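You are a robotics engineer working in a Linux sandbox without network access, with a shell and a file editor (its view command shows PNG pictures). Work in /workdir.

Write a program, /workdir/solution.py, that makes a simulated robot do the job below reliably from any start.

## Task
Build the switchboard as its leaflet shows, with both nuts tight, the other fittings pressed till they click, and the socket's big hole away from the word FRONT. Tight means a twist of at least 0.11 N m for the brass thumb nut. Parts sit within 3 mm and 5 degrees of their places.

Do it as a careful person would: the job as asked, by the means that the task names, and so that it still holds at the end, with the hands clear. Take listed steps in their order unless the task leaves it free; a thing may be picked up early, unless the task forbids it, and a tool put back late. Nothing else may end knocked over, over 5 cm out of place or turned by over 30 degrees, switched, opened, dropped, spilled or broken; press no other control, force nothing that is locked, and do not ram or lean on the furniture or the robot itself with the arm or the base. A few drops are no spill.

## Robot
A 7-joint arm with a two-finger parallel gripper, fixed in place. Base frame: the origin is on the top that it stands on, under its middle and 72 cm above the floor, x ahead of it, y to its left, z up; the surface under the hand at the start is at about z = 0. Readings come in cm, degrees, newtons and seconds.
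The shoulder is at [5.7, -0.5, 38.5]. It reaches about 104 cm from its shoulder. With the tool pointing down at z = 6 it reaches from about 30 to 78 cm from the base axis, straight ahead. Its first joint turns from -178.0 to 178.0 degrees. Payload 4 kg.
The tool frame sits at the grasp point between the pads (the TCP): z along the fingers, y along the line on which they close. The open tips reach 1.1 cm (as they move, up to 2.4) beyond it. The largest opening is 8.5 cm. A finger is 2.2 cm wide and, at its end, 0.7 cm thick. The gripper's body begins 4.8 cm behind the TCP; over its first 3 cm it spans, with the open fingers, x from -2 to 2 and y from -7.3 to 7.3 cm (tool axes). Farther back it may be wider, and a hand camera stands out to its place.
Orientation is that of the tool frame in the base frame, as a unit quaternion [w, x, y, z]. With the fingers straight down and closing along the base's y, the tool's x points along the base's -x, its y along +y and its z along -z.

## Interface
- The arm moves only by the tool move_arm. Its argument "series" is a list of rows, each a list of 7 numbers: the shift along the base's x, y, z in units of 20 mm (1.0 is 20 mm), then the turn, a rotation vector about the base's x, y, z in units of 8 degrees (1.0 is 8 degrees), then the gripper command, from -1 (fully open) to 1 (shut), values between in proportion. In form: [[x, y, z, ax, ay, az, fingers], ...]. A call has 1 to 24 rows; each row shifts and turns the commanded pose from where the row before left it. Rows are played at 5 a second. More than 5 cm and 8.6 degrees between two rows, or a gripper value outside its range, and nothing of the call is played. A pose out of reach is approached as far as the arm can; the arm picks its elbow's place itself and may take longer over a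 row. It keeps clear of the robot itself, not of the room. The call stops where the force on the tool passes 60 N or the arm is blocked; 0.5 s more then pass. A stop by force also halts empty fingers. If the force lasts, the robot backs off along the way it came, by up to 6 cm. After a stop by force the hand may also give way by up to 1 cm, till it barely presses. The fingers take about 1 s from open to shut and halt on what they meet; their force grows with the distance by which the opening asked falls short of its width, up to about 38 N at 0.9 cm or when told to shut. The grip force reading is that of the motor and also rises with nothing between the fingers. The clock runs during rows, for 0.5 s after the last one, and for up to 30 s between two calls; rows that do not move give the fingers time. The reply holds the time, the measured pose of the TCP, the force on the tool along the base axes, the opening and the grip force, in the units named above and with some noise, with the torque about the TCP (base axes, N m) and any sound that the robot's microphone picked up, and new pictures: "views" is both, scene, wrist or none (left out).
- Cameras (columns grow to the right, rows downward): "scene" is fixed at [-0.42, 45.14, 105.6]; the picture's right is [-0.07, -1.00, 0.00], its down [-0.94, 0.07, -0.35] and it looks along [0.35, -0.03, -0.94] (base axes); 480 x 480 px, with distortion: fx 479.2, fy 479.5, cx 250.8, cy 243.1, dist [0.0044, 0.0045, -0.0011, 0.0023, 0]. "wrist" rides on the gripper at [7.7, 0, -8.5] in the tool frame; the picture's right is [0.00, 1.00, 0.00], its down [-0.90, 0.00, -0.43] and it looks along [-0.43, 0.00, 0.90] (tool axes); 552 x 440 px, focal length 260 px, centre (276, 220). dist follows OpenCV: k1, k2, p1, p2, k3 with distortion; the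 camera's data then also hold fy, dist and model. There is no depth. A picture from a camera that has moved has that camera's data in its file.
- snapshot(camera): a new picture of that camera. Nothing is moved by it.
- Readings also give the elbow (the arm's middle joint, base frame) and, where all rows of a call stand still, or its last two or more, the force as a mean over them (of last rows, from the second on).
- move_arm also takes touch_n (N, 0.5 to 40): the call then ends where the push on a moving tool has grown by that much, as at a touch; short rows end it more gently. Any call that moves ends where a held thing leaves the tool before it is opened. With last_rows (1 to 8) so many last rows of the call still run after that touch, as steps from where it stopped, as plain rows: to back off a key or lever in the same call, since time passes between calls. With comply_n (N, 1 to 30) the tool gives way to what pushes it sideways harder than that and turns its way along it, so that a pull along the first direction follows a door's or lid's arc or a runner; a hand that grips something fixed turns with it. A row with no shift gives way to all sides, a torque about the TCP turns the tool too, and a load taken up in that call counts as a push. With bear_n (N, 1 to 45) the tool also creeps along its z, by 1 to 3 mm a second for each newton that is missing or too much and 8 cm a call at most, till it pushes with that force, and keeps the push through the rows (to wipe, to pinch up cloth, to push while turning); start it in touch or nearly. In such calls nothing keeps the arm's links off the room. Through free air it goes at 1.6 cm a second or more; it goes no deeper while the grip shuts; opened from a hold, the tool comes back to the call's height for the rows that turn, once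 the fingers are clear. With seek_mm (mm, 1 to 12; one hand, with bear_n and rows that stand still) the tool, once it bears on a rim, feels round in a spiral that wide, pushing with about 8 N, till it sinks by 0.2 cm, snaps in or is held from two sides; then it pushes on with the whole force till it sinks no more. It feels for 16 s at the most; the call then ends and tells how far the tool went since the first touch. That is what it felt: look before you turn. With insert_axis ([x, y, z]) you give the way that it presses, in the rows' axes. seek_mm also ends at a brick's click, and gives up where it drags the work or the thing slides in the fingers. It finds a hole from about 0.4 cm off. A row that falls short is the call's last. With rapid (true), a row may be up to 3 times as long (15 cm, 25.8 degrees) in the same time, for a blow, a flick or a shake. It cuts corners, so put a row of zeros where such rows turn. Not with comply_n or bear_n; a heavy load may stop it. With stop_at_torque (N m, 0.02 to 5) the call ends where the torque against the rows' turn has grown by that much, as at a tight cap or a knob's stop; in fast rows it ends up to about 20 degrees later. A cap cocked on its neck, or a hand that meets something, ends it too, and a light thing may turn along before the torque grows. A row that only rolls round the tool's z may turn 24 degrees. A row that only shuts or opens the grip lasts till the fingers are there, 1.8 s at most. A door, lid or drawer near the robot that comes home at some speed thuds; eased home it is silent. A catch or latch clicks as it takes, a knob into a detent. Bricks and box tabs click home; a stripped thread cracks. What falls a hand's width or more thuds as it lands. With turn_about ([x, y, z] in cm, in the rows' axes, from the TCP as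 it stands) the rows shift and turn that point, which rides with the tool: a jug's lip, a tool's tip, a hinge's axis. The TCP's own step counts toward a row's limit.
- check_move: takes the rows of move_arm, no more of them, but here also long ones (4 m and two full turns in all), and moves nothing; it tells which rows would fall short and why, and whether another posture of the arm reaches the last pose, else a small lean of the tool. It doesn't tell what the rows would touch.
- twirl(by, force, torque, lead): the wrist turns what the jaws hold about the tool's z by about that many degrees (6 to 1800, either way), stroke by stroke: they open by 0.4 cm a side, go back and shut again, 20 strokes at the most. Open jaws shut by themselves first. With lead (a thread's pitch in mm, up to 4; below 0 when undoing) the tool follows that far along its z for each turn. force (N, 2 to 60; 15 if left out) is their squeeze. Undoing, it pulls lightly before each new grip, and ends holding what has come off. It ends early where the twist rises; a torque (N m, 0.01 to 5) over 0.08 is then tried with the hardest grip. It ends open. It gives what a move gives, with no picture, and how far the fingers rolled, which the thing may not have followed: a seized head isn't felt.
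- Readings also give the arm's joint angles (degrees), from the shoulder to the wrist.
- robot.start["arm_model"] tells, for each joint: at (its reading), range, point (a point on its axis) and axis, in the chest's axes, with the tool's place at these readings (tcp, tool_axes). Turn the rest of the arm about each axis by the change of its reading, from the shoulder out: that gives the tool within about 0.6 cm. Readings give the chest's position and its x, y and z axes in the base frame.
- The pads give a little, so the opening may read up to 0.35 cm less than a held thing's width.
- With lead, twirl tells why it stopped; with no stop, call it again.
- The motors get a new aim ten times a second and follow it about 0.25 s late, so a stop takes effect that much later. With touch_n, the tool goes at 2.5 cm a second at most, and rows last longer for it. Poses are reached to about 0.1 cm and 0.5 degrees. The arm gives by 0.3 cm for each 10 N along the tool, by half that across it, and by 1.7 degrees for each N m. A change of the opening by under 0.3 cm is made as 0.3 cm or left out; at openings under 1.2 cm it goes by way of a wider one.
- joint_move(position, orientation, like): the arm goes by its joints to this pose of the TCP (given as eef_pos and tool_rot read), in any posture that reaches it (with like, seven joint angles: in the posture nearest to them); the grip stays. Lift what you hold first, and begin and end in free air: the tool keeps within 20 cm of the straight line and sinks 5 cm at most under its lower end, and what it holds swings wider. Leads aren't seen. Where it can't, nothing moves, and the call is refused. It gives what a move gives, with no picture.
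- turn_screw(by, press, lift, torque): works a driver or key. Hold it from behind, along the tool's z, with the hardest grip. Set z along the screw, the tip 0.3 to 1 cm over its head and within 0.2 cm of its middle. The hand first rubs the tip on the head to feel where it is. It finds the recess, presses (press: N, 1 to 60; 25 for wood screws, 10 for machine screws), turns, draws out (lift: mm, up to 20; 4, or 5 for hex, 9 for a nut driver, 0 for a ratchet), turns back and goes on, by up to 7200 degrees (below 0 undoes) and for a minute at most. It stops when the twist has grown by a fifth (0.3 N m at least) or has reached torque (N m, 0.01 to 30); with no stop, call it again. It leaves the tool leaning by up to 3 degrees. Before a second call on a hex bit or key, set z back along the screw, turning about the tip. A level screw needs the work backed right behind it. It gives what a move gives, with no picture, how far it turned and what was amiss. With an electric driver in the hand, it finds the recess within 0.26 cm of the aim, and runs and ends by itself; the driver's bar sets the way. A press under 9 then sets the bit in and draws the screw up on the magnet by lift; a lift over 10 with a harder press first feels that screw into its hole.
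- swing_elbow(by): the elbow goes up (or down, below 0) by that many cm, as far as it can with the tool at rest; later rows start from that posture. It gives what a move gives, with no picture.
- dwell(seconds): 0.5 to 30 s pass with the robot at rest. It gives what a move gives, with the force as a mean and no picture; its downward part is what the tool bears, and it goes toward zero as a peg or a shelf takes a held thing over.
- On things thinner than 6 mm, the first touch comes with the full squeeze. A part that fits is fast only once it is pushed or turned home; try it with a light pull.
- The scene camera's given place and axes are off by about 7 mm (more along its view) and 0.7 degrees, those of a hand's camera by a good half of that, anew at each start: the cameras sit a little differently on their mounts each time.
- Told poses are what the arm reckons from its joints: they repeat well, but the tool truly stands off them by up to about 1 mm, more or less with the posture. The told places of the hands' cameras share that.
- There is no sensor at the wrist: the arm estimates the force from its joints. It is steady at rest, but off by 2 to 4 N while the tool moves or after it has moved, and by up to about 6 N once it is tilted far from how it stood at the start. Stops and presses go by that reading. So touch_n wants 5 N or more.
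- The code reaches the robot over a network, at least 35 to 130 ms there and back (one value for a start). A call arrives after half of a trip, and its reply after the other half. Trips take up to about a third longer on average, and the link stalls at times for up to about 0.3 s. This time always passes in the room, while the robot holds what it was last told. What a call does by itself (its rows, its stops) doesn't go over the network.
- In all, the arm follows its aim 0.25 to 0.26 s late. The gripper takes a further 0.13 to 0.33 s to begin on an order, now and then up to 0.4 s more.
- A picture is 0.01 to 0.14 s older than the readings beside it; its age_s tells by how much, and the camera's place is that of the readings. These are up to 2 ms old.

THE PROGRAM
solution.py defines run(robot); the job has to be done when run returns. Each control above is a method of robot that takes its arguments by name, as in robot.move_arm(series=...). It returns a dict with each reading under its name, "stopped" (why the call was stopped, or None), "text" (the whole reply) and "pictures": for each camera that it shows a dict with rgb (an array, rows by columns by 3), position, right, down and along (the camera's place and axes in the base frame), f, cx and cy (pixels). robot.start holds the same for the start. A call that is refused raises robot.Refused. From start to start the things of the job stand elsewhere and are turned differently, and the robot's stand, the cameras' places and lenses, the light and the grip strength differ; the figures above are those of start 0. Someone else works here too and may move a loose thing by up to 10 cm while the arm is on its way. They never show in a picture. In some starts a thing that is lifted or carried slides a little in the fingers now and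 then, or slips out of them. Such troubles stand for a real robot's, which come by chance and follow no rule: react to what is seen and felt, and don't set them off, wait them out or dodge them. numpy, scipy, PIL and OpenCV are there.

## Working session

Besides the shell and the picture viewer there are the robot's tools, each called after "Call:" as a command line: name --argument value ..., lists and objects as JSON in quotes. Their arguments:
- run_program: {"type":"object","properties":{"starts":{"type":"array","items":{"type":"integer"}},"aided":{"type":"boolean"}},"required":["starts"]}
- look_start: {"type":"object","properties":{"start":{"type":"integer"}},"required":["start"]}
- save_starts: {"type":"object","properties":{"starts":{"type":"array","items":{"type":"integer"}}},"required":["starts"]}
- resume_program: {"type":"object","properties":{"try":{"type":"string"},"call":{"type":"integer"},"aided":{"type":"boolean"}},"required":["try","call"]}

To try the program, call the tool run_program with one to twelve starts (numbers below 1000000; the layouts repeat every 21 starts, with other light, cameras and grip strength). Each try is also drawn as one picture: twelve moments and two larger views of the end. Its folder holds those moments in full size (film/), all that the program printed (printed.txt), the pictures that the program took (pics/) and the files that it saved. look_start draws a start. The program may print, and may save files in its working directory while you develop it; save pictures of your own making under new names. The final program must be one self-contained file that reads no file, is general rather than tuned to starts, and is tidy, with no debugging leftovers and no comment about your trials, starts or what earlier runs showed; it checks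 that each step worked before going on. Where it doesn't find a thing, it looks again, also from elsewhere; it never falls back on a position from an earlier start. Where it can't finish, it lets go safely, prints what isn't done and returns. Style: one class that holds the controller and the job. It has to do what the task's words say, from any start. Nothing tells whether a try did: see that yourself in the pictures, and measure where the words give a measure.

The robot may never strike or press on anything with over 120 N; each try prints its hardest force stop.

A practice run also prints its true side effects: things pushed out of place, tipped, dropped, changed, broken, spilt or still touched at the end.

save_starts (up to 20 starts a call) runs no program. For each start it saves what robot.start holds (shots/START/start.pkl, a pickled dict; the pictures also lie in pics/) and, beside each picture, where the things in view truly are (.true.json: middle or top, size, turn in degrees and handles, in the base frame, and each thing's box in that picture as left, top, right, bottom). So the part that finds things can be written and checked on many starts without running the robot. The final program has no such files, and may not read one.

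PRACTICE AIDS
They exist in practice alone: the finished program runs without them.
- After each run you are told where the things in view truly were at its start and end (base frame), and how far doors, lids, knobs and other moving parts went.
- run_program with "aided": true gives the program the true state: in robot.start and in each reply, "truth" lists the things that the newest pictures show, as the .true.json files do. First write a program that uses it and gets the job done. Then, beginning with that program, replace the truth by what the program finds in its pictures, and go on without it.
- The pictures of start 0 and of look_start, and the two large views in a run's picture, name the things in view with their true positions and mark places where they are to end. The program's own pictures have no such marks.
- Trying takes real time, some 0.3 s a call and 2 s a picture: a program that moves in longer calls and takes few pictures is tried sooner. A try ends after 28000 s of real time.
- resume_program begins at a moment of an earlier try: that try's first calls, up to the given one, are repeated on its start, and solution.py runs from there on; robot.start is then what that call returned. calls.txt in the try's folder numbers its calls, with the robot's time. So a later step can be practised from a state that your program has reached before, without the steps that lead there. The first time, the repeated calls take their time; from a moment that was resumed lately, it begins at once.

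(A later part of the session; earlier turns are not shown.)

```bash
cd /workdir && cat ed.py build.py tracer.py tv.sh mocks.sh; ls runs | tail -30; grep -h -o "heard:[^|]*" runs/024_start*/trace.txt | sort | uniq -c
```

```text
def sub(f,a,b,n=1):
    s=open(f).read(); assert s.count(a)>=1,(f,a); open(f,'w').write(s.replace(a,b) if n==0 else s.replace(a,b,n))
def between(f,a,b,new):
    s=open(f).read(); i=s.index(a); j=s.index(b,i); open(f,'w').write(s[:i]+new+s[j:])
a,b,c,d,e,f,g=['/workdir/src/'+n for n in 'a_geometry.py b_shapes.py c_robot.py d_vision.py e_search.py f_plan.py g_job.py'.split()]
t,m='/workdir/tracer.py','/workdir/mock.py'
"""python3 build.py [final | kinds...]"""
import os,sys
s=''.join(open('/workdir/src/'+f).read() for f in sorted(os.listdir('/workdir/src')) if f.endswith('.py'))
if sys.argv[1:]!=['final']: s+=f'\nONLY = {sys.argv[1:]!r}\n'+open('/workdir/tracer.py').read()
open('/workdir/solution.py','w').write(s); compile(s,'solution.py','exec'); print(len(s.split('\n')),'lines')

# ----- development tracing (not part of the final program)
import pickle as _pickle, time as _time, traceback as _tb
np.set_printoptions(precision=2, suppress=True, linewidth=200)
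_STD = ('t:', 'eef_pos', 'tool_rot', 'ft_force', 'mean force', 'moment', 'grip_width', 'finger_force', 'joint', 'elbow', 'chest', 'truth')
def _d(v):
    if isinstance(v, SimpleNamespace) and hasattr(v, 'kind'):
        R = v.pose[:3, :3]
        return f"{v.kind}{middle_of(v)} y{bearing(R[:, 0]) if abs(R[2, 2]) > .7 else bearing(R[:, 2]):.1f} up{R[2, 2]:.2f} ag{v.agreement:.2f} tr{v.trust:.2f}"
    if isinstance(v, SimpleNamespace) and hasattr(v, 'skew'):
        return f"grasp{polar(v.tool[None])[0].round(0)} fin{int(v.final)} p{v.pitch} sk{v.skew} w{v.width:.1f} c{v.cost:.0f}"
    if isinstance(v, np.ndarray) and v.shape == (4, 4): return f"P{v[:3, 3]}{polar(v[None])[0, 3:].round(0)}"
    if isinstance(v, SimpleNamespace): return 'pic'
    if isinstance(v, list): return f'[{len(v)}]'
    return str(v)
class _Robot:
    def __init__(s, robot, out):
        s.r, s.start, s.Refused, s.n, s.out, s.log = robot, robot.start, robot.Refused, 0, out, []
    def __getattr__(s, name):
        def f(**k):
            o = getattr(s.r, name)(**k); s.n += 1
            s.log.append((name, k, {a: ({c: {d: e for d, e in p.items() if d != 'rgb'} for c, p in b.items()} if a == 'pictures' else b) for a, b in o.items()}))
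            extra = ' | '.join(l for l in o['text'].split('\n') if not l.startswith(_STD))
            if name == 'check_move':
                if 'every row' not in extra: s.out(f'  #{s.n} check {extra[:230]}')
            elif name == 'swing_elbow': s.out(f"  #{s.n} swing q{np.round(o['joint angles']).astype(int)}")
            elif extra or set(k) - {'series', 'views'}:
                s.out(f"  #{s.n} {name[:5]} {dict((a, b) for a, b in k.items() if a in ('touch_n', 'seek_mm'))} z{o['eef_pos'][2]} F{o['ft_force']} w{o['grip_width']} {extra.replace('the commanded pose now lies on the row', '')[:200]}")
            return o
        return f
class Traced(SwitchboardBuilder):
    def __init__(s, robot):
        s.lines = []; s.depth = 0
        super().__init__(_Robot(robot, s.say))
    def say(s, text): s.lines.append(text)
    def dump(s):
        open('trace.txt', 'w').write('\n'.join(s.lines) + '\n'); _pickle.dump(s.robot.log, open('calls.pkl', 'wb'))
def _wrap(name, extra=None):
    inner = getattr(SwitchboardBuilder, name)
    def f(s, *a, **k):
        if name == 'plan_grasp' and s.held: return inner(s, *a, **k)
        if name == 'complete': s.say(f'===== {a} t={s.reply["t"]}')
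        try: r = inner(s, *a, **k)
        except RuntimeError as e:
            if not hasattr(e, 'told'): s.say(f'!! #{s.robot.n} t{s.reply["t"]:.0f} {name}: {e}'); e.told = 1
            raise
        s.say(f'#{s.robot.n} t{s.reply["t"]:.0f} {name}({", ".join(map(_d, a)) if name not in ("plan_grasp", "take", "insert", "press_home", "recognise", "travel") else ""}) -> {_d(r)} {extra(s, *a) if extra else ""}')
        if name == 'complete': s.dump()
        return r
    setattr(Traced, name, f)
def _hold(s, *a):
    h = s.grasp.hold; return f'{h[:3, 3]} rot{np.degrees(h[:3, 2] * [1, 1, 0])}'
for _n, _e in dict(complete=None, plan_grasp=None, recognise=None, take=lambda s, *a: f"w{s.reply['grip_width']} " + (_hold(s) if s.held else ''),
                   plan_set_down=None, search=None, find_assembly=None, tighten=None, press_home=None,
                   settle=lambda s, g: f'err{(s.tool - g)[:3, 3]}{turn_between(g, s.tool)}',
                   insert=lambda s, k, seat: f'left{(s.tool - seat)[:3, 3]}', push=None,
                   measure_hold=lambda s, *a: _hold(s) + f' {_d(s.held)}',
                   follow_assembly=lambda s, *a: _d(s.base) + (' ' + _d(s.grid) if s.grid else ''),
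                   calibrate=lambda s, *a: f'{s.lens[:3, 3]} {turn_between(np.eye(4), s.lens)}',
                   take_stock=lambda s, *a: '\n    ' + '\n    '.join([_d(p) for p in s.loose] + ['hint ' + _d(p) for p in s.hints[:6]])).items():
    _wrap(_n, _e)
ATTEMPTS = 5
def run(robot):
    b = Traced(robot)
    b.steps = [s for s in b.steps if not ONLY or s[0] in ONLY]
    if ONLY:
        b.missing = lambda kind: sum(st[0] in family_of(kind) for st in b.steps + [s for s in LEAFLET if s[0] not in ONLY]) - sum(p.kind in family_of(kind) for p in b.loose)
    try: b.build()
    except Exception: print(_tb.format_exc()[-1500:]); b.say(_tb.format_exc())
    print('t', b.reply['t'], 'calls', b.robot.n); b.dump()
_pc, _why = posture_cost, []
def posture_cost(joints, path, distances):
    c = _pc(joints, path, distances)
    if c >= 50:
        A, P = postures(joints, path); E = np.array([P[:, 2] + (P[:, 4] - P[:, 2]) * k for k in (0, .25, .5)]); r = np.minimum(room_at(E, distances, []), E[..., 2]).min(0) - 6
        _why.append(f'c{c:.0f} max{np.abs(A).max(0).astype(int)} end{A[-1].astype(int)} room{r.min():.0f}@{r.argmin()}/{len(r)} elbow{P[r.argmin(), 2].round()}')
    return c
SwitchboardBuilder.routes.__globals__['posture_cost'] = posture_cost
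def _tr(s, *a):
    r = f"{_d(a[0])} q{np.round(s.reply['joint angles']).astype(int)} {_why[0] if _why else ''}"; _why.clear(); return r
_wrap('travel', _tr); _wrap('unwind', lambda s: f"q{np.round(s.reply['joint angles']).astype(int)}")
#!/bin/bash
# tv.sh RUN_START [from-regex] [n]
grep -v "^    " runs/$1/trace.txt | sed "s/stopped in row \([0-9]*\): the force on the tool changed[^|]*/T\1/; s/  */ /g" | sed -n "/${2:-.}/,\$p" | head -${3:-400} | cut -c1-${4:-190}
#!/bin/bash
# runs mocks two at a time
printf '%s\n' "$@" | xargs -P2 -I{} sh -c 'timeout 260 python3 mock.py {} 2>&1 | cut -c1-330 || echo "{} timeout"'
011_start0
012_start0
013_start0
014_start0
015_start0
016_start0
017_start0
018_start0
019_start0
019_start1
019_start12
019_start7
020_start1
020_start3
020_start7
021_start0
021_start2
021_start6
022_start2
023_start2
024_start1
024_start12
024_start2
024_start3
024_start4
024_start5
024_start6
024_start7
025_start5
026_start5
      1 heard: pop
      3 heard: pop 
      2 heard: snap
     51 heard: snap 
      1 heard: snap, pop 
      1 heard: snap, snap 
      1 heard: thud 
```

```bash
cd /workdir && cat mock.py; for s in 1 2 3 4 5 6 7 12; do echo "--- $s"; cat runs/024_start$s/printed.txt | head -20; done
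```

```text
from kin import *
import json
ONLY=[]
exec(open('/workdir/tracer.py').read())
MEAN={c:LOOKS[LOOKS[:,0]==c][0,2:5] for c in range(ANY)}; MEAN[ANY]=np.array([.1,-.03,-.1])
def rgb_of(t): g=t[0]; return np.clip(np.exp([g+t[1],g,g-t[2]])-6,0,255)
def ik(q,G):
    for it in range(6):
        T,J,_=fk(q); er=err(T,G)
        if norm(er)<2e-3: break
        dq=np.degrees(J.T@np.linalg.solve(J@J.T+2e-5*np.eye(6),er)); q=q+dq*min(1,15/np.abs(dq).max())
    return q
class Mock:
    Refused=ZeroDivisionError
    def __init__(s,st,events=()):
        f,s.lens,s.wood,good=pickle.load(open(f'v/fit{st}.pkl','rb')); s.L=pickle.load(open(f,'rb')); s.things=truth(s.L)
        s.T=tool_of(s.L[0]); s.cmd=s.T.copy(); s.w=OPEN; s.t=0; s.held=None; s.start=s.L[0]; s.base=[t for t in s.things if t.kind=='base'][0]
        s.pics=0; s.cpu=time.process_time(); s.comp=0; s.events=list(events); s.rng=np.random.default_rng(1); s.lifts=0; s.warn=[]; s.q=np.array(s.L[0]['joint angles']); s.refusals=0; s.swings=0
    def render(s):
        k=1.5; cam=s.T@pose(np.array([[0,1,0],[-.9023,0,-.4311],[-.4311,0,.9023]]).T,CAMERA)
        P=SimpleNamespace(inverse=inv(cam@s.lens),focal=260*k,centre=np.array([276,220])*k-.5); H,W=int(440*k),int(552*k)
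        im=np.tile(rgb_of(s.wood).astype(np.float32),(H,W,1)); zb=np.zeros((H,W),np.float32)
        extra=new_thing('nut',s.base.pose); extra.shape=build_shape([block(.3,.8,1.2,1.2,DARK,x,-3.4) for x in np.linspace(-1.2,1.2,6)])
        for t in s.things+[extra]:
            sh=t.shape; C=apply(P.inverse@t.pose,sh.corners); px=project(P,apply(t.pose,sh.corners)); N=sh.normals@(P.inverse@t.pose)[:3,:3].T; Nw=sh.normals@t.pose[:3,:3].T
            for i in range(len(N)):
                a,b=sh.face_start[i:i+2]; d=N[i]@C[a]
                if d>=0 or C[a:b,2].min()<1: continue
                lo=np.clip(np.floor(px[a:b].min(0)).astype(int),0,[W,H]); hi=np.clip(np.ceil(px[a:b].max(0)).astype(int)+1,0,[W,H])
                if (hi<=lo).any(): continue
                m=cv2.fillConvexPoly(np.zeros((hi-lo)[::-1],np.uint8),subpixels(px[a:b]-lo),255,cv2.LINE_8,4)>127
                iz=(N[i,0]*(np.arange(lo[0],hi[0])-P.centre[0])/P.focal+(N[i,1]*(np.arange(lo[1],hi[1])-P.centre[1])/P.focal)[:,None]+N[i,2])/d*(1+1e-4*sh.face_owner[i])
                sl=np.s_[lo[1]:hi[1],lo[0]:hi[0]]; m&=iz>zb[sl]; zb[sl][m]=iz[m]
                im[sl][m]=rgb_of(s.wood+MEAN[sh.colours[sh.face_owner[i]]]+[.1+.45*(Nw[i,2]-1)+.12*Nw[i,0]+.06*Nw[i,1]-.3*(t.kind=='base' and sh.face_owner[i]==1),0,0])
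        im=cv2.resize(cv2.GaussianBlur(im,(0,0),.8),(552,440),interpolation=cv2.INTER_AREA)
        return dict(rgb=np.clip(im,0,255).astype(np.uint8),position=cam[:3,3],right=cam[:3,0],down=cam[:3,1],along=cam[:3,2],f=260,cx=276,cy=220)
    def reply(s,stopped=None,text='',views=None):
        q=Rotation.from_matrix(s.T[:3,:3]).as_quat(); s.t+=.6
        o=dict(t=round(s.t,1),eef_pos=s.T[:3,3].round(2).tolist(),tool_rot=[q[3],*q[:3]],grip_width=round(s.w,2),stopped=stopped,text=text,ft_force='',pictures={'wrist':s.render()} if views else {}); o['joint angles']=s.q.round(1).tolist(); o['elbow']=fk(s.q)[2][3]
        s.pics+=bool(views); s.cpu=time.process_time(); return o
    def tick(s): d=time.process_time()-s.cpu; s.t+=d; s.comp+=d
    def step(s,T,r): return pose(turn(np.array(r[3:6])*8)@T[:3,:3],T[:3,3]+np.array(r[:3])*2)
    def arm(s,q,A,B):
        n=1+int(max(np.array(difference(A,B))/(5,9))); r=turn_between(A,B); Q=[]
        for k in range(1,n+1):
            G=pose(turn(r*k/n)@A[:3,:3],A[:3,3]+(B-A)[:3,3]*k/n); q=ik(q,G); Q.append(q)
        P=fk(q)[2][None,1:]
        bad=(np.abs(Q)>(175,126,175,145,175,117,175)).any() or not 24.3<norm(B[:3,3]-HAND*B[:3,2]-SHOULDER)<73.3
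        hb=hand_balls(s.w); sr=lambda B:(stand_room(apply(B,hb[:,:3]))-hb[:,3]).min(); body=sr(B)<min(-.1,sr(A)-.02) or stand_room(P[-1,2])<6
        return Q[-1],'joint at its end' if bad else 'body' if body else ''
    def check_move(s,series):
        s.tick(); T=s.cmd; q=s.q; why=''; assert len(series)<=24
        for r in series: B=s.step(T,r); q,w=s.arm(q,T,B); why=why or w; T=B
        s.cpu=time.process_time(); s.refusals+=bool(why); return dict(text='falls short '+why if why else 'every row is in reach')
    def swing_elbow(s,by):
        s.tick(); s.t+=.7; s.swings+=1
        for _ in range(150):
            P,A,E=links(s.q); J=np.c_[np.cross(A,E[:3,3]-P)/100,A].T; n=np.linalg.svd(J)[2][-1]; g=np.cross(A[:2],P[2]-P[:2])[:,2]@n[:2]
            if abs(g)<2 : break
            s.q=ik(s.q+np.sign(g)*n,s.T)
        return s.reply()
    def support(s,t):
        loc=inv(s.base.pose)@t.pose
        if abs(loc[1,3])<3 and abs(loc[0,3])<14:
            near=min(np.hypot(loc[0,3]-x,loc[1,3]) for k,x in LEAFLET if k==t.kind)
            return (HANDLING[t.kind].seat if near<.22 else HANDLING[t.kind].mouth),near<.22
        return 0,False
    def settle(s,t):
        z,_=s.support(t)
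        if z and _: x=min((x for k,x in LEAFLET if k==t.kind),key=lambda x:abs((inv(s.base.pose)@t.pose)[0,3]-x)); t.pose=s.base.pose@level(x,0,0,0 if t.pose[:3,0]@s.base.pose[:3,0]>0 else 180)
        if z: t.pose[2,3]=z; return
        best=max((resting(t.kind,r) for r,_ in rests_of(t.kind)),key=lambda R:R[2,:3]@t.pose[2,:3]); D=t.pose[:3,:3]@best[:3,:3].T
        t.pose=level(*middle_of(t)[:2],0,bearing(D[:,0]))@best
    def fingers(s,g):
        w=OPEN/2*(1-g)
        if s.held and w>s.w+.1: s.settle(s.held); s.held=None
        if s.held: return
        if w<s.w-.01:
            for t in s.things:
                if t.kind=='base' or norm(middle_of(t)-s.T[:3,3])>16 or getattr(t,'fast',0): continue
                G=np.array(list(product(np.linspace(-1.1,1.1,7),np.arange(-s.w/2,s.w/2,.02),tip_reach(2.5)-np.array([.1,.3,.6,1,2])))); loc=apply(inv(t.pose)@s.T,G)
                hit=inside(loc,t.shape.low,t.shape.high) if t.kind not in ROUND else (norm(loc[:,:2],axis=1)<t.shape.size[0]/2)&(loc[:,2]>0)&(loc[:,2]<t.shape.size[2])
                if hit.any():
                    h=inv(s.T)@t.pose; ys=G[hit,1]; width=np.ptp(ys)+.02
                    if t.kind not in ROUND:
                        i=np.abs(h[1,:3]).argmax(); v=np.cross(h[:3,i]*np.sign(h[1,i]),Y); c=np.array([0,(ys.max()+ys.min())/2,tip_reach(width)-.5])
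                        if norm(v)>.05: width=t.shape.size[i]
                        h=pose(position=c)@pose(turn(np.degrees(v)))@pose(position=-c)@h
                    h[1,3]-=(ys.max()+ys.min())/2; s.held,s.hold,s.w=t,h,width-.02; t.pose=s.T@h; s.lifts+=1; s.carry=0; return
        s.w=w
    def move_arm(s,series,views=None,touch_n=None,bear_n=None,**k):
        s.tick(); assert 1<=len(series)<=24; text=''; stopped=None
        for r in series:
            assert norm(r[:3])<=2.5 and norm(r[3:6])*8<=8.6 and -1<=r[6]<=1,r
            s.t+=max(.2,norm(r[:3])*2/2.5 if touch_n else 0)+(.6 if abs(OPEN/2*(1-r[6])-s.w)>.3 and not s.held and not any(r[:6]) else 0); B=s.step(s.cmd,r); s.q,w=s.arm(s.q,s.T,B); s.cmd=B; s.T=s.cmd.copy(); s.fingers(r[6])
            if w: s.warn.append(w)
            if s.held:
                t=s.held; t.pose=s.T@s.hold; z,ok=s.support(t); pen=z-apply(t.pose,t.shape.corners)[:,2].min(); s.carry+=norm(r[:3])*2
                if ('slip',s.lifts) in s.events and s.carry>10:
                    t.pose=pose(Rotation.random(random_state=s.lifts).as_matrix() if t.kind not in LONG else t.pose[:3,:3],t.pose[:3,3]); s.settle(t); s.held=None; s.w=0; stopped='the held thing left the tool'; break
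                if pen>0:
                    s.T[2,3]+=pen; t.pose=s.T@s.hold
                    if not touch_n and pen>.3: s.warn.append(f'pen {t.kind} {pen:.2f}')
                    if touch_n and pen*22>touch_n:
                        stopped='touch'; s.cmd=s.T.copy()
                        if touch_n>=20 and ok: text='heard: snap'; t.fast=1
                        break
            if any(r[:6]):
                room=clearance(s.T[None],s.w,np.full((401,401,len(HEIGHTS)-1),99.,np.float32),[t for t in s.things if t is not s.held and t.pose[2,3]<3 and t.kind not in('base','grid','cover','terminal') and norm(middle_of(t)-s.T[:3,3])>4])[0]
                if room<-.2: s.warn.append(f'hit {s.T[:3,3]} {room:.1f}')
        if views and ('move',s.pics) in s.events:
            t=min(s.things,key=lambda t:norm(middle_of(t)-s.T[:3,3]) if t is not s.held else 99); t.pose=level(*middle_of(t)[:2]+[-4,6],0,25)@level(*-middle_of(t)[:2])@t.pose; s.warn.append('moved '+t.kind)
        return s.reply(stopped,text,views)
    def twirl(s,**k):
        s.tick(); s.t+=160; t=min((t for t in s.things if t.kind=='nut'),key=lambda t:norm(t.pose[:3,3]-s.T[:3,3])); t.pose[2,3]=6.4; t.fast=1; s.T=shifted(s.T,-.45*Z); d=s.rng.uniform(-200,0)-s.q[4]-s.q[6]; path=np.array([s.T@level(0,0,0,-a) for a in np.linspace(0,d,30)]); s.cmd=s.T=path[-1]
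        for G in path: s.q=ik(s.q,G)
        return s.reply('the twist at the wrist rose to the torque asked for')
    def joint_move(s,position,orientation,like): s.t+=4; s.warn.append('joint_move'); s.q=ik(ik(np.array(like),s.T),s.T); return s.reply()
ATTEMPTS=2
class Test(Traced):
    k=0
    def say(s,text): s.lines.append(text); s.out.write(text+'\n'); s.out.flush()
    def dump(s): pass
    def picture(s):
        s.k+=1
        if s.k<=8: return pic(s.robot.r.L[s.k],s.lens,s.wood)
        return super().picture()
    def update_map(s,pictures):
        if not hasattr(s,'P0'): s.P0=pictures[:8]
        super().update_map(s.P0)
if __name__=='__main__':
  for a in sys.argv[1:]:
    st,*ev=a.split(','); m=Mock(st,[({'s':'slip','m':'move'}[e[0]],int(e[1:])) for e in ev]); b=Test(m); b.out=open(f'v/trace{st}.txt','w')
    try: b.build()
    except Exception: print(_tb.format_exc())
    pickle.dump(b.free,open(f'v/free{st}.pkl','wb'))
    print('==',a,f't {m.t:.0f} compute {m.comp:.0f} calls {b.robot.n} pics {m.pics} lifts {m.lifts} refusals {m.refusals} noway {sum("travel() -> False" in l for l in b.lines)} swings {m.swings}',m.warn[:6],[t.kind for t in m.things if t.kind not in('base','grid') and not getattr(t,'fast',0)],flush=True)
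--- 1
Setback: the grid slipped out of the fingers.
Setback: the nut slipped out of the fingers.
Setback: the rocker could not be lined up.
Setback: the indicator slipped out of the fingers.
Setback: the indicator could not be taken.
Setback: the indicator could not be taken.
Setback: the indicator could not be taken.
Setback: the indicator could not be taken.
Stopped, as the indicator could not be fitted. Not fitted: indicator, socket, charger, cover, knob.
t 2126.9 calls 929
--- 2
The switchboard is built.
t 1094.1 calls 385
--- 3
Setback: the indicator slipped out of the fingers.
Setback: the indicator is not in sight.
Setback: the indicator is not in sight.
Setback: the indicator is not in sight.
Setback: the indicator is not in sight.
Stopped, as the indicator could not be fitted. Not fitted: indicator, socket, charger, cover, knob.
t 1490.3 calls 558
--- 4
The switchboard is built.
t 1130.7 calls 374
--- 5
Setback: the fingers met something on the way to the grid.
Setback: the fingers met something on the way to the rocker.
Setback: the fingers met something on the way to the rocker.
Setback: the fingers met something on the way to the rocker.
Setback: the fingers met something on the way to the rocker.
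Setback: the fingers met something on the way to the rocker.
Stopped, as the rocker could not be fitted. Not fitted: rocker, rocker, rocker, regulator, indicator, socket, charger, cover, knob.
t 624.1 calls 143
--- 6
Setback: the rocker slipped out of the fingers.
The switchboard is built.
t 1080.9 calls 368
--- 7
Setback: the nut slipped out of the fingers.
Setback: the rocker could not be taken.
Setback: the rocker could not be taken.
Setback: the rocker could not be taken.
Setback: the rocker could not be taken.
Setback: the rocker could not be taken.
Stopped, as the rocker could not be fitted. Not fitted: rocker, regulator, indicator, socket, charger, cover, knob.
t 2788.9 calls 1623
--- 12
The switchboard is built.
t 1071.2 calls 368
```

```bash
cd /workdir && grep -n "===== \|!!" runs/024_start1/trace.txt | head -40; ./tv.sh 024_start2 "=== ('rocker" 62 200
```

```text
25:===== ('terminal', 0) t=35.9
46:===== ('grid', 0) t=83.2
54:!! #42 t95 travel: the grid slipped out of the fingers
92:===== ('nut', -12.4) t=128.8
111:===== ('nut', 12.4) t=335.4
128:!! #100 t369 travel: the nut slipped out of the fingers
168:===== ('rocker', -9.4) t=582.5
219:===== ('rocker', -7.050000000000001) t=703.9
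281:===== ('rocker', -4.7) t=833.9
310:===== ('regulator', -1.175) t=890.6
336:===== ('indicator', 2.35) t=939.9
349:!! #327 t976 travel: the indicator slipped out of the fingers
1881:!! #926 t2119 complete: the indicator could not be fitted
===== ('rocker', -9.4) t=546.7
#97 t547 plan_grasp() -> grasp[ 3. 37. 3. 9. -13. -146.] fin0 p-16 sk12 w4.5 c140 
 #100 swing q[ 63 22 32 107 -14 54 -105]
#100 t552 unwind() -> True q[ 63 22 32 107 -14 54 -105]
#102 t558 travel() -> True P[48.22 5.56 9.48][ 9. -13. -144.] q[ -7 43 -10 124 -76 3 -67] c78 max[ 67 52 38 132 117 27 111] end[ 9 52 10 122 -117 18 -30] room19@8/9 elbow[39. 7. 63.]
#102 t558 recognise() -> rocker[51.04 7.44 1.1 ] y-155.2 up0.05 ag0.88 tr1.43 
#102 t558 plan_grasp() -> grasp[ 3. 37. 3. 9. -13. -146.] fin0 p-16 sk12 w4.5 c139 
 #105 move_ {'touch_n': 10} z2.69 F[-2.0, -0.6, 1.5] w6.95 
#107 t566 take() -> True w4.68 [-2.7 0. 2.58] rot[54.17 0. -0. ]
#107 t566 plan_set_down(-9.4) -> P[15.48 29.54 3.39][ -30. 65. -155.] 
#110 t579 travel() -> True P[15.48 29.54 5.89][ -30. 65. -155.] q[ 107 84 23 73 6 90 -153] c158 max[ 81 90 43 140 137 113 79] end[ 81 90 -34 60 -132 -113 -5] room12@41/42 elbow[12. 42. 38.]
 #111 move_ {'touch_n': 7} z3.71 F[0.1, -0.1, 1.4] w4.68 T7
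#113 t584 plan_grasp() -> grasp[ 76. 33. 5. -6. 6. -136.] fin1 p8 sk0 w4.5 c7 
#115 t589 travel() -> True P[15.77 29.03 11.71][ -5. 6. -137.] q[ 87 36 14 128 -6 22 -130] 
#115 t589 recognise() -> rocker[16.49 28.55 1.92] y120.1 up1.00 ag0.83 tr1.38 
#115 t589 plan_grasp() -> grasp[ 76. 33. 5. -6. 6. -135.] fin1 p8 sk0 w4.5 c5 
 #118 move_ {'touch_n': 10} z4.7 F[-0.7, -0.4, 0.4] w6.15 
#120 t596 take() -> True w4.47 [-0.65 -0. 4.69] rot[ 7.97 0. -0. ]
#123 t604 travel() -> True P[29.39 41.99 14.23][ 4. -7. 34.] q[ 34 46 -37 105 40 34 -2] 
#123 t604 measure_hold(pic) -> True [-0.52 -0.03 4.76] rot[ 7.67 -0.01 -0. ] rocker[29.28 42.16 11.26] y91.6 up1.00 ag0.83 tr1.38
#123 t604 follow_assembly([1]) -> True base[29.65 32.63 3.7 ] y-88.6 up1.00 ag0.76 tr1.00 grid[29.61 32.63 6. ] y-88.4 up1.00 ag0.76 tr1.45
#125 t607 settle(P[29.39 41.91 11.53][ 4. -6. 34.]) -> None err[-0.03 -0.03 0.09][-0.24 0.21 -0. ]
 #126 move_ {'touch_n': 7} z9.06 F[-0.4, -2.0, 1.6] w4.47 T11
#126 t610 insert() -> True left[-0.02 -0.06 0.08]
 #127 move_ {'touch_n': 20} z8.95 F[-0.3, -3.0, -0.6] w4.47 heard: snap | T9
#128 t614 push(20, 1.3779728384447936) -> P[29.37 41.83 8.95][ 4. -7. 34.] 
 #129 move_ {} z9.02 F[-0.2, -1.3, 0.5] w5.67 heard: pop
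#130 t616 press_home() -> True 
#130 t616 complete(rocker, -9.4) -> None 
===== ('rocker', -7.050000000000001) t=616.3
#130 t616 plan_grasp() -> grasp[ 87. 70. 3. -10. 13. 37.] fin0 p-16 sk0 w4.5 c126 
 #131 swing q[ 49 40 -13 107 8 28 26]
#133 t623 travel() -> True P[13.15 64.93 9.48][-9. 13. 36.] q[ 86 80 -10 22 19 91 33] 
#133 t623 recognise() -> rocker[15.08 62.1 1.1 ] y124.0 up0.05 ag0.92 tr1.48 
#133 t623 plan_grasp() -> grasp[ 87. 70. 3. -10. 13. 37.] fin0 p-16 sk0 w4.5 c125 
 #136 move_ {'touch_n': 10} z2.57 F[-0.7, -0.6, -0.2] w6.09 
#138 t631 take() -> True w4.47 [-2.8 0. 2.51] rot[54.17 0. -0. ]
#138 t631 plan_set_down(-7.050000000000001) -> P[10.22 38.58 3.46][71. -6. 85.] 
 #141 swing q[ 71 22 -19 106 9 54 28]
#141 t638 unwind() -> True q[ 71 22 -19 106 9 54 28]
#141 t638 travel() -> False P[10.22 38.58 5.96][71. -6. 85.] q[ 71 22 -19 106 9 54 28] c230 max[ 85 112 56 138 30 90 104] end[-23 108 -44 129 30 0 104] room-2@34/35 elbow[ 43. -16. 25.]
#141 t638 plan_set_down(-7.050000000000001) -> P[37.04 56.29 3.46][-71. -2. -88.] 
#144 t647 travel() -> True P[37.04 56.29 5.96][-71. -2. -88.] q[ 109 90 43 71 37 46 -134] c150 max[117 98 53 105 34 53 124] end[ 117 95 52 69 17 45 -123] room-1@20/21 elbow[-13. 37. 34.]
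 #145 move_ {'touch_n': 7} z3.53 F[-0.7, -2.5, 5.6] w4.47 
#147 t652 plan_grasp() -> grasp[ 64. 63. 5. -7. -4. -64.] fin1 p8 sk0 w4.5 c5 
#149 t658 travel() -> True P[37.03 56.29 11.71][ -7. -3. -65.] q[ 64 59 -1 65 10 53 -71] 
#149 t658 recognise() -> rocker[38.44 56.35 1.92] y179.8 up1.00 ag0.72 tr1.31 
#149 t658 plan_grasp() -> grasp[ 64. 63. 5. -7. -4. -64.] fin1 p8 sk0 w4.5 c2 
 #152 move_ {'touch_n': 10} z4.75 F[-0.9, -1.3, 1.5] w6.09 
#154 t665 take() -> True w4.47 [-0.16 -0. 4.82] rot[ 7.97 -0. -0. ]
#156 t670 travel() -> True P[29.43 39.17 14.3 ][ 5. -7. 36.] q[ 35 42 -31 110 34 29 4] 
#156 t670 measure_hold(pic) -> True [ 0.01 -0.02 4.89] rot[ 7.62 0.03 -0. ] rocker[29.31 39.86 11.32] y-88.7 up1.00 ag0.72 tr1.31
#156 t670 follow_assembly([1]) -> True base[29.64 32.65 3.7 ] y-88.6 up1.00 ag0.73 tr1.00 grid[29.6 32.61 6. ] y-88.4 up1.00 ag0.86 tr1.45
#158 t674 settle(P[29.43 39. 11.59][ 4. -6. 36.]) -> None err[ 0.02 0.04 -0.01][0.14 0.09 0.01]
 #159 move_ {'touch_n': 7} z9.13 F[-0.7, -1.6, 2.3] w4.47 T11
#159 t676 insert() -> True left[0.02 0.03 0.09]
 #160 move_ {'touch_n': 20} z9.0 F[-2.3, -4.0, 2.2] w4.47 heard: snap | T8
#161 t680 push(20, 1.3873536616280309) -> P[29.47 38.97 9. ][ 5. -7. 36.] 
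#163 t683 press_home() -> True 
#163 t683 complete(rocker, -7.050000000000001) -> None 
===== ('rocker', -4.7) t=683.4
#163 t683 plan_grasp() -> grasp[ 78. 60. 2. -21. -36. -30.] fin0 p42 sk0 w4.5 c120 
```

```bash
cd /workdir && for s in 1 2 4 6 12; do echo "--- $s"; grep -n "===== \|heard" runs/024_start$s/trace.txt | sed "s/stopped in row \([0-9]*\): the force on the tool changed[^|]*/T\1/; s/  */ /g" | cut -c1-120 | awk '{printf "%s ", $0; if ($0 ~ /heard/) print ""}' | cut -c1-220; done; ./tv.sh 024_start1 "=== ('rocker" 125 200 | grep -v "plan_grasp\|swing\|unwind" | sed -n 20,90p
```

```text
--- 1
25:===== ('terminal', 0) t=35.9 42: #30 move_ {'touch_n': 20} z4.34 F[1.6, -0.2, -0.3] w5.4 heard: snap | T9 
46:===== ('grid', 0) t=83.2 92:===== ('nut', -12.4) t=128.8 111:===== ('nut', 12.4) t=335.4 168:===== ('rocker', -9.4) t=582.5 215: #182 move_ {'touch_n': 20} z8.85 F[-0.3, -0.6, 1.0] w4.54 heard: snap | T9 
219:===== ('rocker', -7.050000000000001) t=703.9 277: #250 move_ {'touch_n': 30} z10.49 F[0.3, 0.1, 3.0] w0.0 heard: snap | T13 
281:===== ('rocker', -4.7) t=833.9 306: #283 move_ {'touch_n': 30} z10.53 F[-0.3, -0.4, 3.8] w0.0 heard: snap | T11 
310:===== ('regulator', -1.175) t=890.6 332: #310 move_ {'touch_n': 20} z8.86 F[-1.1, -1.2, 1.8] w4.46 heard: snap | T8 
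336:===== ('indicator', 2.35) t=939.9 
--- 2
24:===== ('terminal', 0) t=43.2 38: #30 move_ {'touch_n': 20} z4.41 F[0.7, -0.7, 0.5] w5.4 heard: snap | T8 
42:===== ('grid', 0) t=86.7 81:===== ('nut', -12.4) t=125.4 100:===== ('nut', 12.4) t=342.0 119:===== ('rocker', -9.4) t=546.7 143: #127 move_ {'touch_n': 20} z8.95 F[-0.3, -3.0, -0.6] w4.47 heard: snap | T9 
145: #129 move_ {} z9.02 F[-0.2, -1.3, 0.5] w5.67 heard: pop 
148:===== ('rocker', -7.050000000000001) t=616.3 175: #160 move_ {'touch_n': 20} z9.0 F[-2.3, -4.0, 2.2] w4.47 heard: snap | T8 
179:===== ('rocker', -4.7) t=683.4 204: #194 move_ {'touch_n': 30} z10.54 F[-1.2, -1.3, 3.2] w0.0 heard: snap | T12 
208:===== ('regulator', -1.175) t=741.9 221: #209 move_ {'touch_n': 20} z9.03 F[0.5, 0.1, -1.4] w4.47 heard: snap | T8 
225:===== ('indicator', 2.35) t=772.5 257: #251 move_ {'touch_n': 20} z9.04 F[-0.9, -0.2, 0.4] w4.47 heard: snap | T7 
261:===== ('socket', 5.875) t=855.8 274: #268 move_ {'touch_n': 20} z8.97 F[-0.6, -1.0, 2.0] w4.47 heard: snap | T8 
278:===== ('charger', 9.4) t=886.7 320: #317 move_ {'touch_n': 30} z10.19 F[-0.4, -2.6, 2.3] w0.0 heard: snap | T10 
324:===== ('cover', 0) t=980.2 349: #352 move_ {'touch_n': 30} z9.89 F[-0.5, -1.9, 4.0] w4.47 heard: snap | T12 
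353:===== ('knob', -1.175) t=1044.1 376: #380 move_ {'touch_n': 20} z10.56 F[-1.1, -1.9, 1.4] w2.75 heard: snap | T9 
--- 4
23:===== ('terminal', 0) t=39.9 40: #31 move_ {'touch_n': 20} z4.34 F[-2.2, 0.7, 1.6] w5.4 heard: snap | T8 
44:===== ('grid', 0) t=87.4 58:===== ('nut', -12.4) t=108.7 78:===== ('nut', 12.4) t=341.7 97:===== ('rocker', -9.4) t=548.0 154: #138 move_ {'touch_n': 20} z8.81 F[-2.4, -2.0, 3.6] w4.48 heard: snap | T6 
158:===== ('rocker', -7.050000000000001) t=676.3 191: #180 move_ {'touch_n': 20} z8.8 F[0.5, -1.4, 0.7] w4.48 heard: snap | T7 
195:===== ('rocker', -4.7) t=751.1 234: #238 move_ {'touch_n': 30} z10.49 F[-0.4, 0.6, 4.3] w0.0 heard: snap | T11 
238:===== ('regulator', -1.175) t=885.4 252: #254 move_ {'touch_n': 20} z8.91 F[-1.6, -0.5, -0.6] w4.48 heard: snap | T8 
256:===== ('indicator', 2.35) t=915.7 272: #276 move_ {'touch_n': 30} z10.44 F[-1.0, 1.0, 4.8] w0.0 heard: snap | T10 
276:===== ('socket', 5.875) t=953.2 289: #292 move_ {'touch_n': 20} z8.82 F[0.3, 0.1, 1.7] w4.48 heard: snap | T7 
293:===== ('charger', 9.4) t=986.0 318: #326 move_ {'touch_n': 20} z9.08 F[-0.3, -0.6, 0.3] w4.48 heard: pop | T8 
321: #332 move_ {'touch_n': 30} z10.34 F[-0.5, 1.0, 2.5] w0.0 heard: snap, snap | T9 
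325:===== ('cover', 0) t=1063.9 341: #353 move_ {'touch_n': 30} z10.01 F[-2.3, -1.5, 7.1] w4.4 heard: snap | T10 
345:===== ('knob', -1.175) t=1100.6 358: #368 move_ {'touch_n': 20} z10.31 F[-1.0, -0.5, 2.2] w2.76 heard: snap | T9 
--- 6
22:===== ('terminal', 0) t=41.4 37: #32 move_ {'touch_n': 20} z4.56 F[-0.1, -1.0, 0.8] w5.4 heard: snap | T8 
41:===== ('grid', 0) t=87.5 55:===== ('nut', -12.4) t=109.7 84:===== ('nut', 12.4) t=330.7 106:===== ('rocker', -9.4) t=585.9 159: #149 move_ {'touch_n': 20} z9.15 F[0.0, 1.2, 0.1] w4.48 heard: snap | T9 
163:===== ('rocker', -7.050000000000001) t=685.8 186: #181 move_ {'touch_n': 20} z8.8 F[1.5, -0.5, -0.5] w4.48 heard: snap | T7 
190:===== ('rocker', -4.7) t=750.0 226: #229 move_ {'touch_n': 30} z10.52 F[0.5, 2.0, 2.7] w0.0 heard: snap | T11 
230:===== ('regulator', -1.175) t=831.4 243: #244 move_ {'touch_n': 20} z8.86 F[0.2, 0.3, 2.3] w4.48 heard: snap | T7 
247:===== ('indicator', 2.35) t=860.0 272: #277 move_ {'touch_n': 20} z9.69 F[-0.7, 0.5, 1.3] w4.48 heard: pop | T8 
274: #279 move_ {} z9.68 F[-0.1, 0.4, 0.4] w5.68 heard: snap 
277:===== ('socket', 5.875) t=921.0 291: #295 move_ {'touch_n': 20} z8.9 F[2.8, 0.7, 0.5] w4.48 heard: snap | T8 
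295:===== ('charger', 9.4) t=955.5 321: #331 move_ {'touch_n': 30} z10.33 F[2.1, -0.5, 1.7] w0.0 heard: snap | T9 
325:===== ('cover', 0) t=1022.1 339: #347 move_ {'touch_n': 20} z8.52 F[0.7, 0.8, -3.9] w5.8 heard: snap | T8 
343:===== ('knob', -1.175) t=1051.4 356: #363 move_ {'touch_n': 20} z10.78 F[1.7, 1.4, -0.5] w2.76 heard: snap | T10 
--- 12
25:===== ('terminal', 0) t=42.1 39: #30 move_ {'touch_n': 20} z4.52 F[-2.0, 0.1, -1.7] w5.4 heard: snap | T7 
43:===== ('grid', 0) t=88.4 66:===== ('nut', -12.4) t=132.6 85:===== ('nut', 12.4) t=343.5 124:===== ('rocker', -9.4) t=568.5 155: #143 move_ {'touch_n': 20} z9.0 F[-0.4, -3.1, -2.7] w4.52 heard: snap | T12 
159:===== ('rocker', -7.050000000000001) t=649.5 184: #179 move_ {'touch_n': 30} z10.53 F[-0.9, 0.7, 2.9] w0.0 heard: snap | T10 
188:===== ('rocker', -4.7) t=713.7 210: #206 move_ {'touch_n': 20} z9.38 F[-0.2, -0.9, 0.6] w4.52 heard: pop | T8 
213: #212 move_ {'touch_n': 30} z10.52 F[-2.2, 1.6, 3.2] w0.0 heard: snap | T11 
217:===== ('regulator', -1.175) t=771.9 250: #237 move_ {'touch_n': 20} z9.05 F[-2.1, 0.5, -2.3] w4.49 heard: snap | T6 
254:===== ('indicator', 2.35) t=815.1 284: #277 move_ {'touch_n': 30} z10.39 F[-2.2, 0.7, 1.3] w0.0 heard: snap | T10 
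288:===== ('socket', 5.875) t=896.3 301: #293 move_ {'touch_n': 20} z9.12 F[-3.4, -1.0, 0.6] w4.49 heard: snap | T7 
305:===== ('charger', 9.4) t=931.9 330: #326 move_ {'touch_n': 20} z9.03 F[-2.4, 0.0, -0.4] w4.49 heard: snap | T8 
334:===== ('cover', 0) t=1003.6 350: #348 move_ {'touch_n': 30} z9.91 F[-1.9, 0.6, 0.4] w5.32 heard: snap, pop | T10 
351: #349 move_ {} z9.98 F[-1.5, -0.2, 0.7] w4.76 heard: snap 
355:===== ('knob', -1.175) t=1039.8 368: #363 move_ {'touch_n': 20} z10.77 F[-2.3, 0.9, 0.8] w2.79 heard: snap | T8 
#159 t648 take() -> True w4.46 [-2.45 0. 3. ] rot[51.05 -0. -0. ]
#159 t648 plan_set_down(-9.4) -> P[ 7.46 44.47 3.54][ 60. 19. 108.] 
#165 t667 travel() -> True P[ 7.46 44.47 6.04][ 60. 19. 108.] q[ 23 86 -44 98 -16 36 132] c114 max[ 29 106 72 131 55 48 88] end[ 6 103 -71 97 38 48 88] room-1@35/36 elbow[47. 5. 28.]
 #166 move_ {'touch_n': 7} z3.54 F[0.9, 1.9, 5.7] w4.46 
#171 t680 travel() -> True P[ 5.77 45.09 11.65][ 0. 0. 70.] q[106 44 24 106 -29 36 96] c89 max[107 72 26 126 67 63 186] end[103 53 20 106 -37 27 102] room8@0/24 elbow[36. 27. 51.]
#171 t680 recognise() -> rocker[ 5.81 45.03 1.91] y161.4 up1.00 ag0.80 tr1.36 
 #174 move_ {'touch_n': 10} z4.61 F[0.5, -0.2, 0.3] w6.08 
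#176 t687 take() -> True w4.54 [-0.28 0. 4.61] rot[-0. -0. -0.]
#178 t692 travel() -> True P[30.67 39.86 14.11][ 0. -0. 34.] q[ 85 47 42 103 -42 47 71] 
#178 t692 measure_hold(pic) -> True [-0.25 -0.06 4.6 ] rot[-1.46 -0.09 -0. ] rocker[30.57 39.47 11.42] y92.3 up1.00 ag0.80 tr1.36
#178 t692 follow_assembly([1]) -> True base[31.08 30.16 3.7 ] y-87.7 up1.00 ag0.61 tr1.20 grid[31.06 30.11 6. ] y-87.8 up1.00 ag0.91 tr1.46
#180 t695 settle(P[30.75 39.87 11.35][-1. 1. 34.]) -> None err[ 0.07 -0.05 -0.03][-0.24 0.18 0.06]
 #181 move_ {'touch_n': 7} z8.97 F[0.6, 0.8, 1.2] w4.54 T11
#181 t698 insert() -> True left[0.01 0.05 0.17]
 #182 move_ {'touch_n': 20} z8.85 F[-0.3, -0.6, 1.0] w4.54 heard: snap | T9
#183 t701 push(20, 1.4738552476255553) -> P[30.76 39.91 8.85][-0. 1. 34.] 
#185 t704 press_home() -> True 
#185 t704 complete(rocker, -9.4) -> None 
===== ('rocker', -7.050000000000001) t=703.9
#188 t710 travel() -> True P[22.96 53.89 9.08][-19. 15. 52.] q[85 65 5 62 15 69 46] 
#188 t710 recognise() -> rocker[26.15 50.75 1.1 ] y135.4 up0.05 ag0.92 tr1.52 
 #191 move_ {'touch_n': 10} z2.59 F[0.5, 0.6, -0.1] w6.08 
#193 t717 take() -> True w4.54 [-2.61 0. 2.96] rot[51.05 0. -0. ]
#193 t717 plan_set_down(-7.050000000000001) -> P[11.04 43.89 3.68][63. 5. 95.] 
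#195 t724 travel() -> True P[11.04 43.89 6.18][63. 5. 95.] q[ 7 94 -53 112 0 13 116] 
 #196 move_ {'touch_n': 7} z3.76 F[1.6, 1.5, 6.7] w4.54 
#201 t736 travel() -> True P[ 9.73 44.99 11.65][-0. -0. 55.] q[ 84 43 -2 106 3 32 52] 
#201 t736 recognise() -> rocker[ 9.79 44.92 1.91] y-40.0 up1.00 ag0.81 tr1.37 
 #204 move_ {'touch_n': 10} z4.57 F[0.3, 0.1, 0.4] w6.08 
#206 t743 take() -> True w4.46 [-0.25 0. 4.58] rot[ 0. 0. -0.]
#208 t746 travel() -> True P[30.78 37.41 14.08][ 0. 0. 36.] q[ 62 40 8 106 -9 35 44] 
#208 t746 measure_hold(pic) -> True [-0.02 -0.03 4.34] rot[ 0.7 0.08 -0. ] rocker[30.76 37.44 11.57] y92.5 up1.00 ag0.81 tr1.37
#208 t746 follow_assembly([1]) -> True base[31.06 30.15 3.7 ] y-87.7 up1.00 ag0.57 tr1.20 grid[31.04 30.12 6. ] y-87.8 up1.00 ag0.87 tr1.46
#210 t749 settle(P[30.79 37.13 11.09][ 0. -1. 36.]) -> None err[-0.01 0.11 0.03][ 0.36 -0.01 0.14]
 #211 move_ {'touch_n': 7} z10.07 F[-0.2, 2.1, 0.6] w4.46 T7
 #212 move_ {'seek_mm': 4} z9.89 F[0.4, -0.3, 2.9] w4.46 the tool went since the first touch: [-0.1, 0.15, 0.02] | stopped in row 3: it sank and bears again, or is held from two sides; the commanded p
#213 t760 insert() -> False left[-0.11 0.28 4.36]
#215 t762 travel() -> True P[30.79 37.13 13.84][ 0. -1. 36.] q[ 61 40 7 107 -9 34 45] 
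#215 t762 measure_hold(pic) -> True [ 0.08 -0.02 4.37] rot[-0.32 0.08 -0. ] rocker[30.82 37.24 11.28] y92.4 up1.00 ag0.81 tr1.37
#215 t762 follow_assembly([1]) -> True base[31.06 30.08 3.7 ] y-87.7 up1.00 ag0.60 tr1.20 grid[31.03 30.09 6. ] y-87.8 up1.00 ag0.79 tr1.46
#217 t764 settle(P[30.77 37.08 11.12][-0. 0. 36.]) -> None err[0. 0.05 0.27][-0.09 0.16 -0.32]
 #218 move_ {'touch_n': 7} z11.22 F[0.6, -0.8, -0.2] w4.46 T4
 #219 move_ {'seek_mm': 4} z11.28 F[-10.4, 0.8, 9.6] w4.46 the tool went since the first touch: [0.54, 0.49, 0.05]
#220 t784 insert() -> False left[1.15 0.26 5.43]
#222 t786 travel() -> True P[30.77 37.08 13.87][-0. 0. 36.] q[ 61 40 7 106 -6 34 41] 
#222 t786 measure_hold(pic) -> True [0.12 0.01 4.26] rot[ 0.49 0.05 -0. ] rocker[31.48 36.97 11.09] y91.6 up1.00 ag0.81 tr1.37
#222 t786 follow_assembly([1]) -> True base[31.17 30.11 3.7 ] y-88.0 up1.00 ag0.63 tr1.20 grid[31.15 30.1 6. ] y-88.1 up1.00 ag0.85 tr1.46
#223 t788 measure_hold(pic) -> True [0.17 0.03 4.13] rot[ 0.37 0.09 -0. ] rocker[31.63 36.87 11.12] y91.7 up1.00 ag0.81 tr1.37
#223 t788 follow_assembly([1]) -> True base[31.19 30.11 3.7 ] y-88.0 up1.00 ag0.66 tr1.20 grid[31.16 30.08 6. ] y-88.2 up1.00 ag0.86 tr1.46
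#224 t789 measure_hold(pic) -> True [0.26 0.04 4.08] rot[ 0.07 0.1 -0. ] rocker[31.66 36.95 11.07] y91.8 up1.00 ag0.81 tr1.37
#224 t789 follow_assembly([1]) -> True base[31.17 30.12 3.7 ] y-88.0 up1.00 ag0.65 tr1.20 grid[31.14 30.11 6. ] y-88.2 up1.00 ag0.85 tr1.46
#225 t791 measure_hold(pic) -> True [0.36 0.06 4.06] rot[-0.49 0.12 -0. ] rocker[31.66 36.93 11. ] y91.4 up1.00 ag0.81 tr1.37
#225 t791 follow_assembly([1]) -> True base[31.2 30.12 3.7 ] y-88.0 up1.00 ag0.67 tr1.20 grid[31.16 30.11 6. ] y-88.2 up1.00 ag0.86 tr1.46
#226 t792 plan_set_down(-7.050000000000001) -> P[16.34 38.31 4.06][-0. 0. 25.] 
#228 t796 travel() -> True P[16.34 38.31 6.56][-0. 0. 25.] q[ 78 47 5 116 -7 17 31] 
 #229 move_ {'touch_n': 7} z4.94 F[-0.2, 0.7, 1.6] w4.46 T6
#233 t802 travel() -> True P[16.31 38.88 11.65][-0. 0. 25.] q[ 78 39 4 115 -6 26 31] 
#233 t802 recognise() -> rocker[17.1 37.29 1.92] y99.5 up1.00 ag0.86 tr1.43 
 #236 move_ {'touch_n': 10} z4.56 F[-1.3, -0.1, 0.4] w6.08 
#238 t810 take() -> True w4.46 [-0.22 0. 4.57] rot[-0. -0. -0.]
#240 t813 travel() -> True P[30.93 37.38 14.07][ 0. -0. 36.] q[ 60 40 5 106 -6 35 41] 
#240 t813 measure_hold(pic) -> True [-0.19 -0.06 4.55] rot[-1.45 0.01 -0. ] rocker[30.88 37.13 11.42] y91.7 up1.00 ag0.86 tr1.43
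#240 t813 follow_assembly([1]) -> True base[31.18 30.14 3.7 ] y-88.1 up1.00 ag0.61 tr1.20 grid[31.16 30.08 6. ] y-88.2 up1.00 ag0.86 tr1.46
#242 t816 settle(P[30.99 37.43 11.3 ][-1. 1. 35.]) -> None err[ 0.05 0. -0.01][0.07 0.12 0.31]
 #243 move_ {'touch_n': 7} z9.89 F[0.0, 0.1, 1.3] w4.46 T9
#243 t818 insert() -> True left[0. 0.04 1.14]
 #244 move_ {'touch_n': 20} z9.8 F[0.8, -0.6, 2.5] w4.46 T9
#245 t822 push(20, 2.441931366298742) -> P[31.03 37.43 9.8 ][-1. 1. 35.] 
 #249 move_ {'touch_n': 6} z10.6 F[-0.8, -0.6, 1.0] w0.0 T9
 #250 move_ {'touch_n': 30} z10.49 F[0.3, 0.1, 3.0] w0.0 heard: snap | T13
#251 t833 push(30, 2.1207334817489887) -> P[30.9 37.18 10.49][-2. 1. 35.] 
```

```bash
cd /workdir && cat h5.py h6.py replay.py; ls runs/024_start*/holds.pkl runs/021*/holds.pkl 2>/dev/null; ls runs/024_start*/recs.pkl
```

```text
import pickle, glob, numpy as np, sys
from types import SimpleNamespace as NS
from replay import load
m = load('solution.py'); np.set_printoptions(precision=2, suppress=True, linewidth=200)
NAME = dict(rocker='rocker', regulator='fan reg', indicator='red ind', socket='socket', charger='black ch', cover='cover', knob='regulator knob', nut='brass', terminal='terminal', grid='grid')
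D = [d for f in sorted(glob.glob('runs/*/holds.pkl')) for d in pickle.load(open(f, 'rb'))]
E = {}
for d in D:
    if not d['truth'] or (sys.argv[1:] and d['kind'] not in sys.argv[1:]): continue
    mid = m.SHAPES[d['kind']].middle
    p = m.apply(d['tool'] @ d['prior'], mid)
    t = min([t for t in d['truth'] if t['name'].startswith(NAME[d['kind']])], key=lambda t: np.linalg.norm(np.array(t['centre']) - p))
    tr = m.apply(np.linalg.inv(d['tool']), np.array(t['centre']))
    s = NS(tool=d['tool'], grasp=NS(width=d['width'], hold=d['prior'].copy()), held=m.new_thing(d['kind'], d['tool'] @ d['prior']))
    m.SwitchboardBuilder.measure_hold(s, m.develop(d['shot'], d['tool'], d['opening'], d['lens'], d['wood']))
    print(d['run'][6:], d['name'][:3], d['kind'][:6].ljust(6), 'true-prior', tr - m.apply(d['prior'], mid), 'post-true', m.apply(s.grasp.hold, mid) - tr, f"pitch {np.degrees(s.grasp.hold[0,2]-d['prior'][0,2]):.1f} ag {s.held.agreement:.2f}")
import pickle, glob, numpy as np, sys
from replay import load
m = load('solution.py'); np.set_printoptions(precision=2, suppress=True, linewidth=200)
R = [d for f in sorted(glob.glob('runs/*/recs.pkl')) for d in pickle.load(open(f, 'rb'))]
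seen = set(); out = {}
for d in R:
    if d['kind'] not in ('rocker', 'indicator') or not d['truth']: continue
    th = m.new_thing(d['kind'], d['pose']); p = m.middle_of(th)
    t = min(d['truth'], key=lambda t: np.linalg.norm(np.array(t['centre']) - p))
    key = (d['run'], tuple(t['centre']), t['yaw'])
    if key in seen: continue
    seen.add(key)
    P = m.develop(d['shot'], d['tool'], d['opening'], d['lens'], d['wood'])
    pts = m.apply(th.pose, [(x, y, 3.72) for x in (-.45, 0, .45) for y in np.linspace(-1.2, 1.2, 9)])
    ray = P.camera[:3, 3] - pts.mean(0); facing = ray @ th.pose[:3, 2] / np.linalg.norm(ray)
    tones = m.sample(m.tones_of(P.rgb), m.project(P, pts)[None])[0] - P.wood
    out.setdefault(t['name'][:3], []).append((round(float(facing), 2), round(float(np.percentile(tones[:, 1], 80)), 2), d['kind'][0]))
for k, v in out.items(): print(k, ' '.join(f'{a}:{b}{c}' for a, b, c in sorted(v)))
"""replay.py SOLFILE RUN...: replays logged runs, and saves the state at each measure_hold into RUN/holds.pkl"""
import sys, pickle, glob, json, copy, re, os, importlib.util, numpy as np, cv2
def load(path):
    spec = importlib.util.spec_from_file_location('sol', path); m = importlib.util.module_from_spec(spec); sys.modules['sol']=m; spec.loader.exec_module(m); return m
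class Done(BaseException): pass
class Refused(Exception): pass
def pic(run, name):
    j = json.load(open(f'{run}/pics/{name}.json')); return j, cv2.imread(f'{run}/pics/{name}.png')[..., ::-1].copy()
class Replay:
    Refused = Refused
    def __init__(s, run):
        s.log = pickle.load(open(run + '/calls.pkl', 'rb')); s.n = 0; s.run = run
        s.names = [os.path.basename(f)[:-4] for f in sorted(glob.glob(run + '/pics/*_wrist.png'), key=lambda f: int(os.path.basename(f).split('_')[0]))][1:]
        st = run.split('start')[-1]
        s.start = pickle.load(open(f'{run}/start.pkl' if os.path.exists(f'{run}/start.pkl') else f'shots/{st}/start.pkl', 'rb'))
    def __getattr__(s, name):
        def f(**k):
            if s.n >= len(s.log): raise Done
            nm, kk, o = s.log[s.n]; s.n += 1
            if nm != name: print('diverged at', s.n, nm, name); raise Done
            if 'wrist' in o.get('pictures', {}):
                s.last = s.names.pop(0); o['pictures']['wrist']['rgb'] = pic(s.run, s.last)[1]
            return o
        return f
if __name__ == '__main__':
    m = load(sys.argv[1])
    for run in sys.argv[2:]:
        r = Replay(run); out = []
        class B(m.SwitchboardBuilder):
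            def measure_hold(s, picture):
                d = dict(run=run, name=r.last, shot=picture.shot, tool=s.tool, opening=s.reply['grip_width'], lens=s.lens, wood=s.wood, kind=s.held.kind,
                         prior=s.grasp.hold.copy(), width=s.grasp.width, truth=s.reply.get('truth'), base=s.base.pose.copy(), step=s.steps[0])
                ok = super().measure_hold(picture); d['post'] = s.grasp.hold.copy(); out.append(d); return ok
            def recognise(s, part):
                seen = super().recognise(part)
                if seen:
                    P = s.picture(); recs.append(dict(run=run, name=r.last, shot=P.shot, tool=s.tool, opening=s.reply['grip_width'], lens=s.lens, wood=s.wood, kind=seen.kind, pose=seen.pose.copy(), truth=s.reply.get('truth')))
                return seen
        recs = []
        try: B(r).build()
        except Done: pass
        pickle.dump(out, open(run + '/holds.pkl', 'wb')); pickle.dump(recs, open(run + '/recs.pkl', 'wb')); print(run, len(out), r.n, len(r.log))
runs/021_start0/holds.pkl
runs/021_start2/holds.pkl
runs/021_start6/holds.pkl
runs/024_start1/holds.pkl
runs/024_start12/holds.pkl
runs/024_start2/holds.pkl
runs/024_start3/holds.pkl
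runs/024_start4/holds.pkl
runs/024_start5/holds.pkl
runs/024_start6/holds.pkl
runs/024_start7/holds.pkl
runs/024_start1/recs.pkl
runs/024_start12/recs.pkl
runs/024_start2/recs.pkl
runs/024_start3/recs.pkl
runs/024_start4/recs.pkl
runs/024_start5/recs.pkl
runs/024_start6/recs.pkl
runs/024_start7/recs.pkl
```

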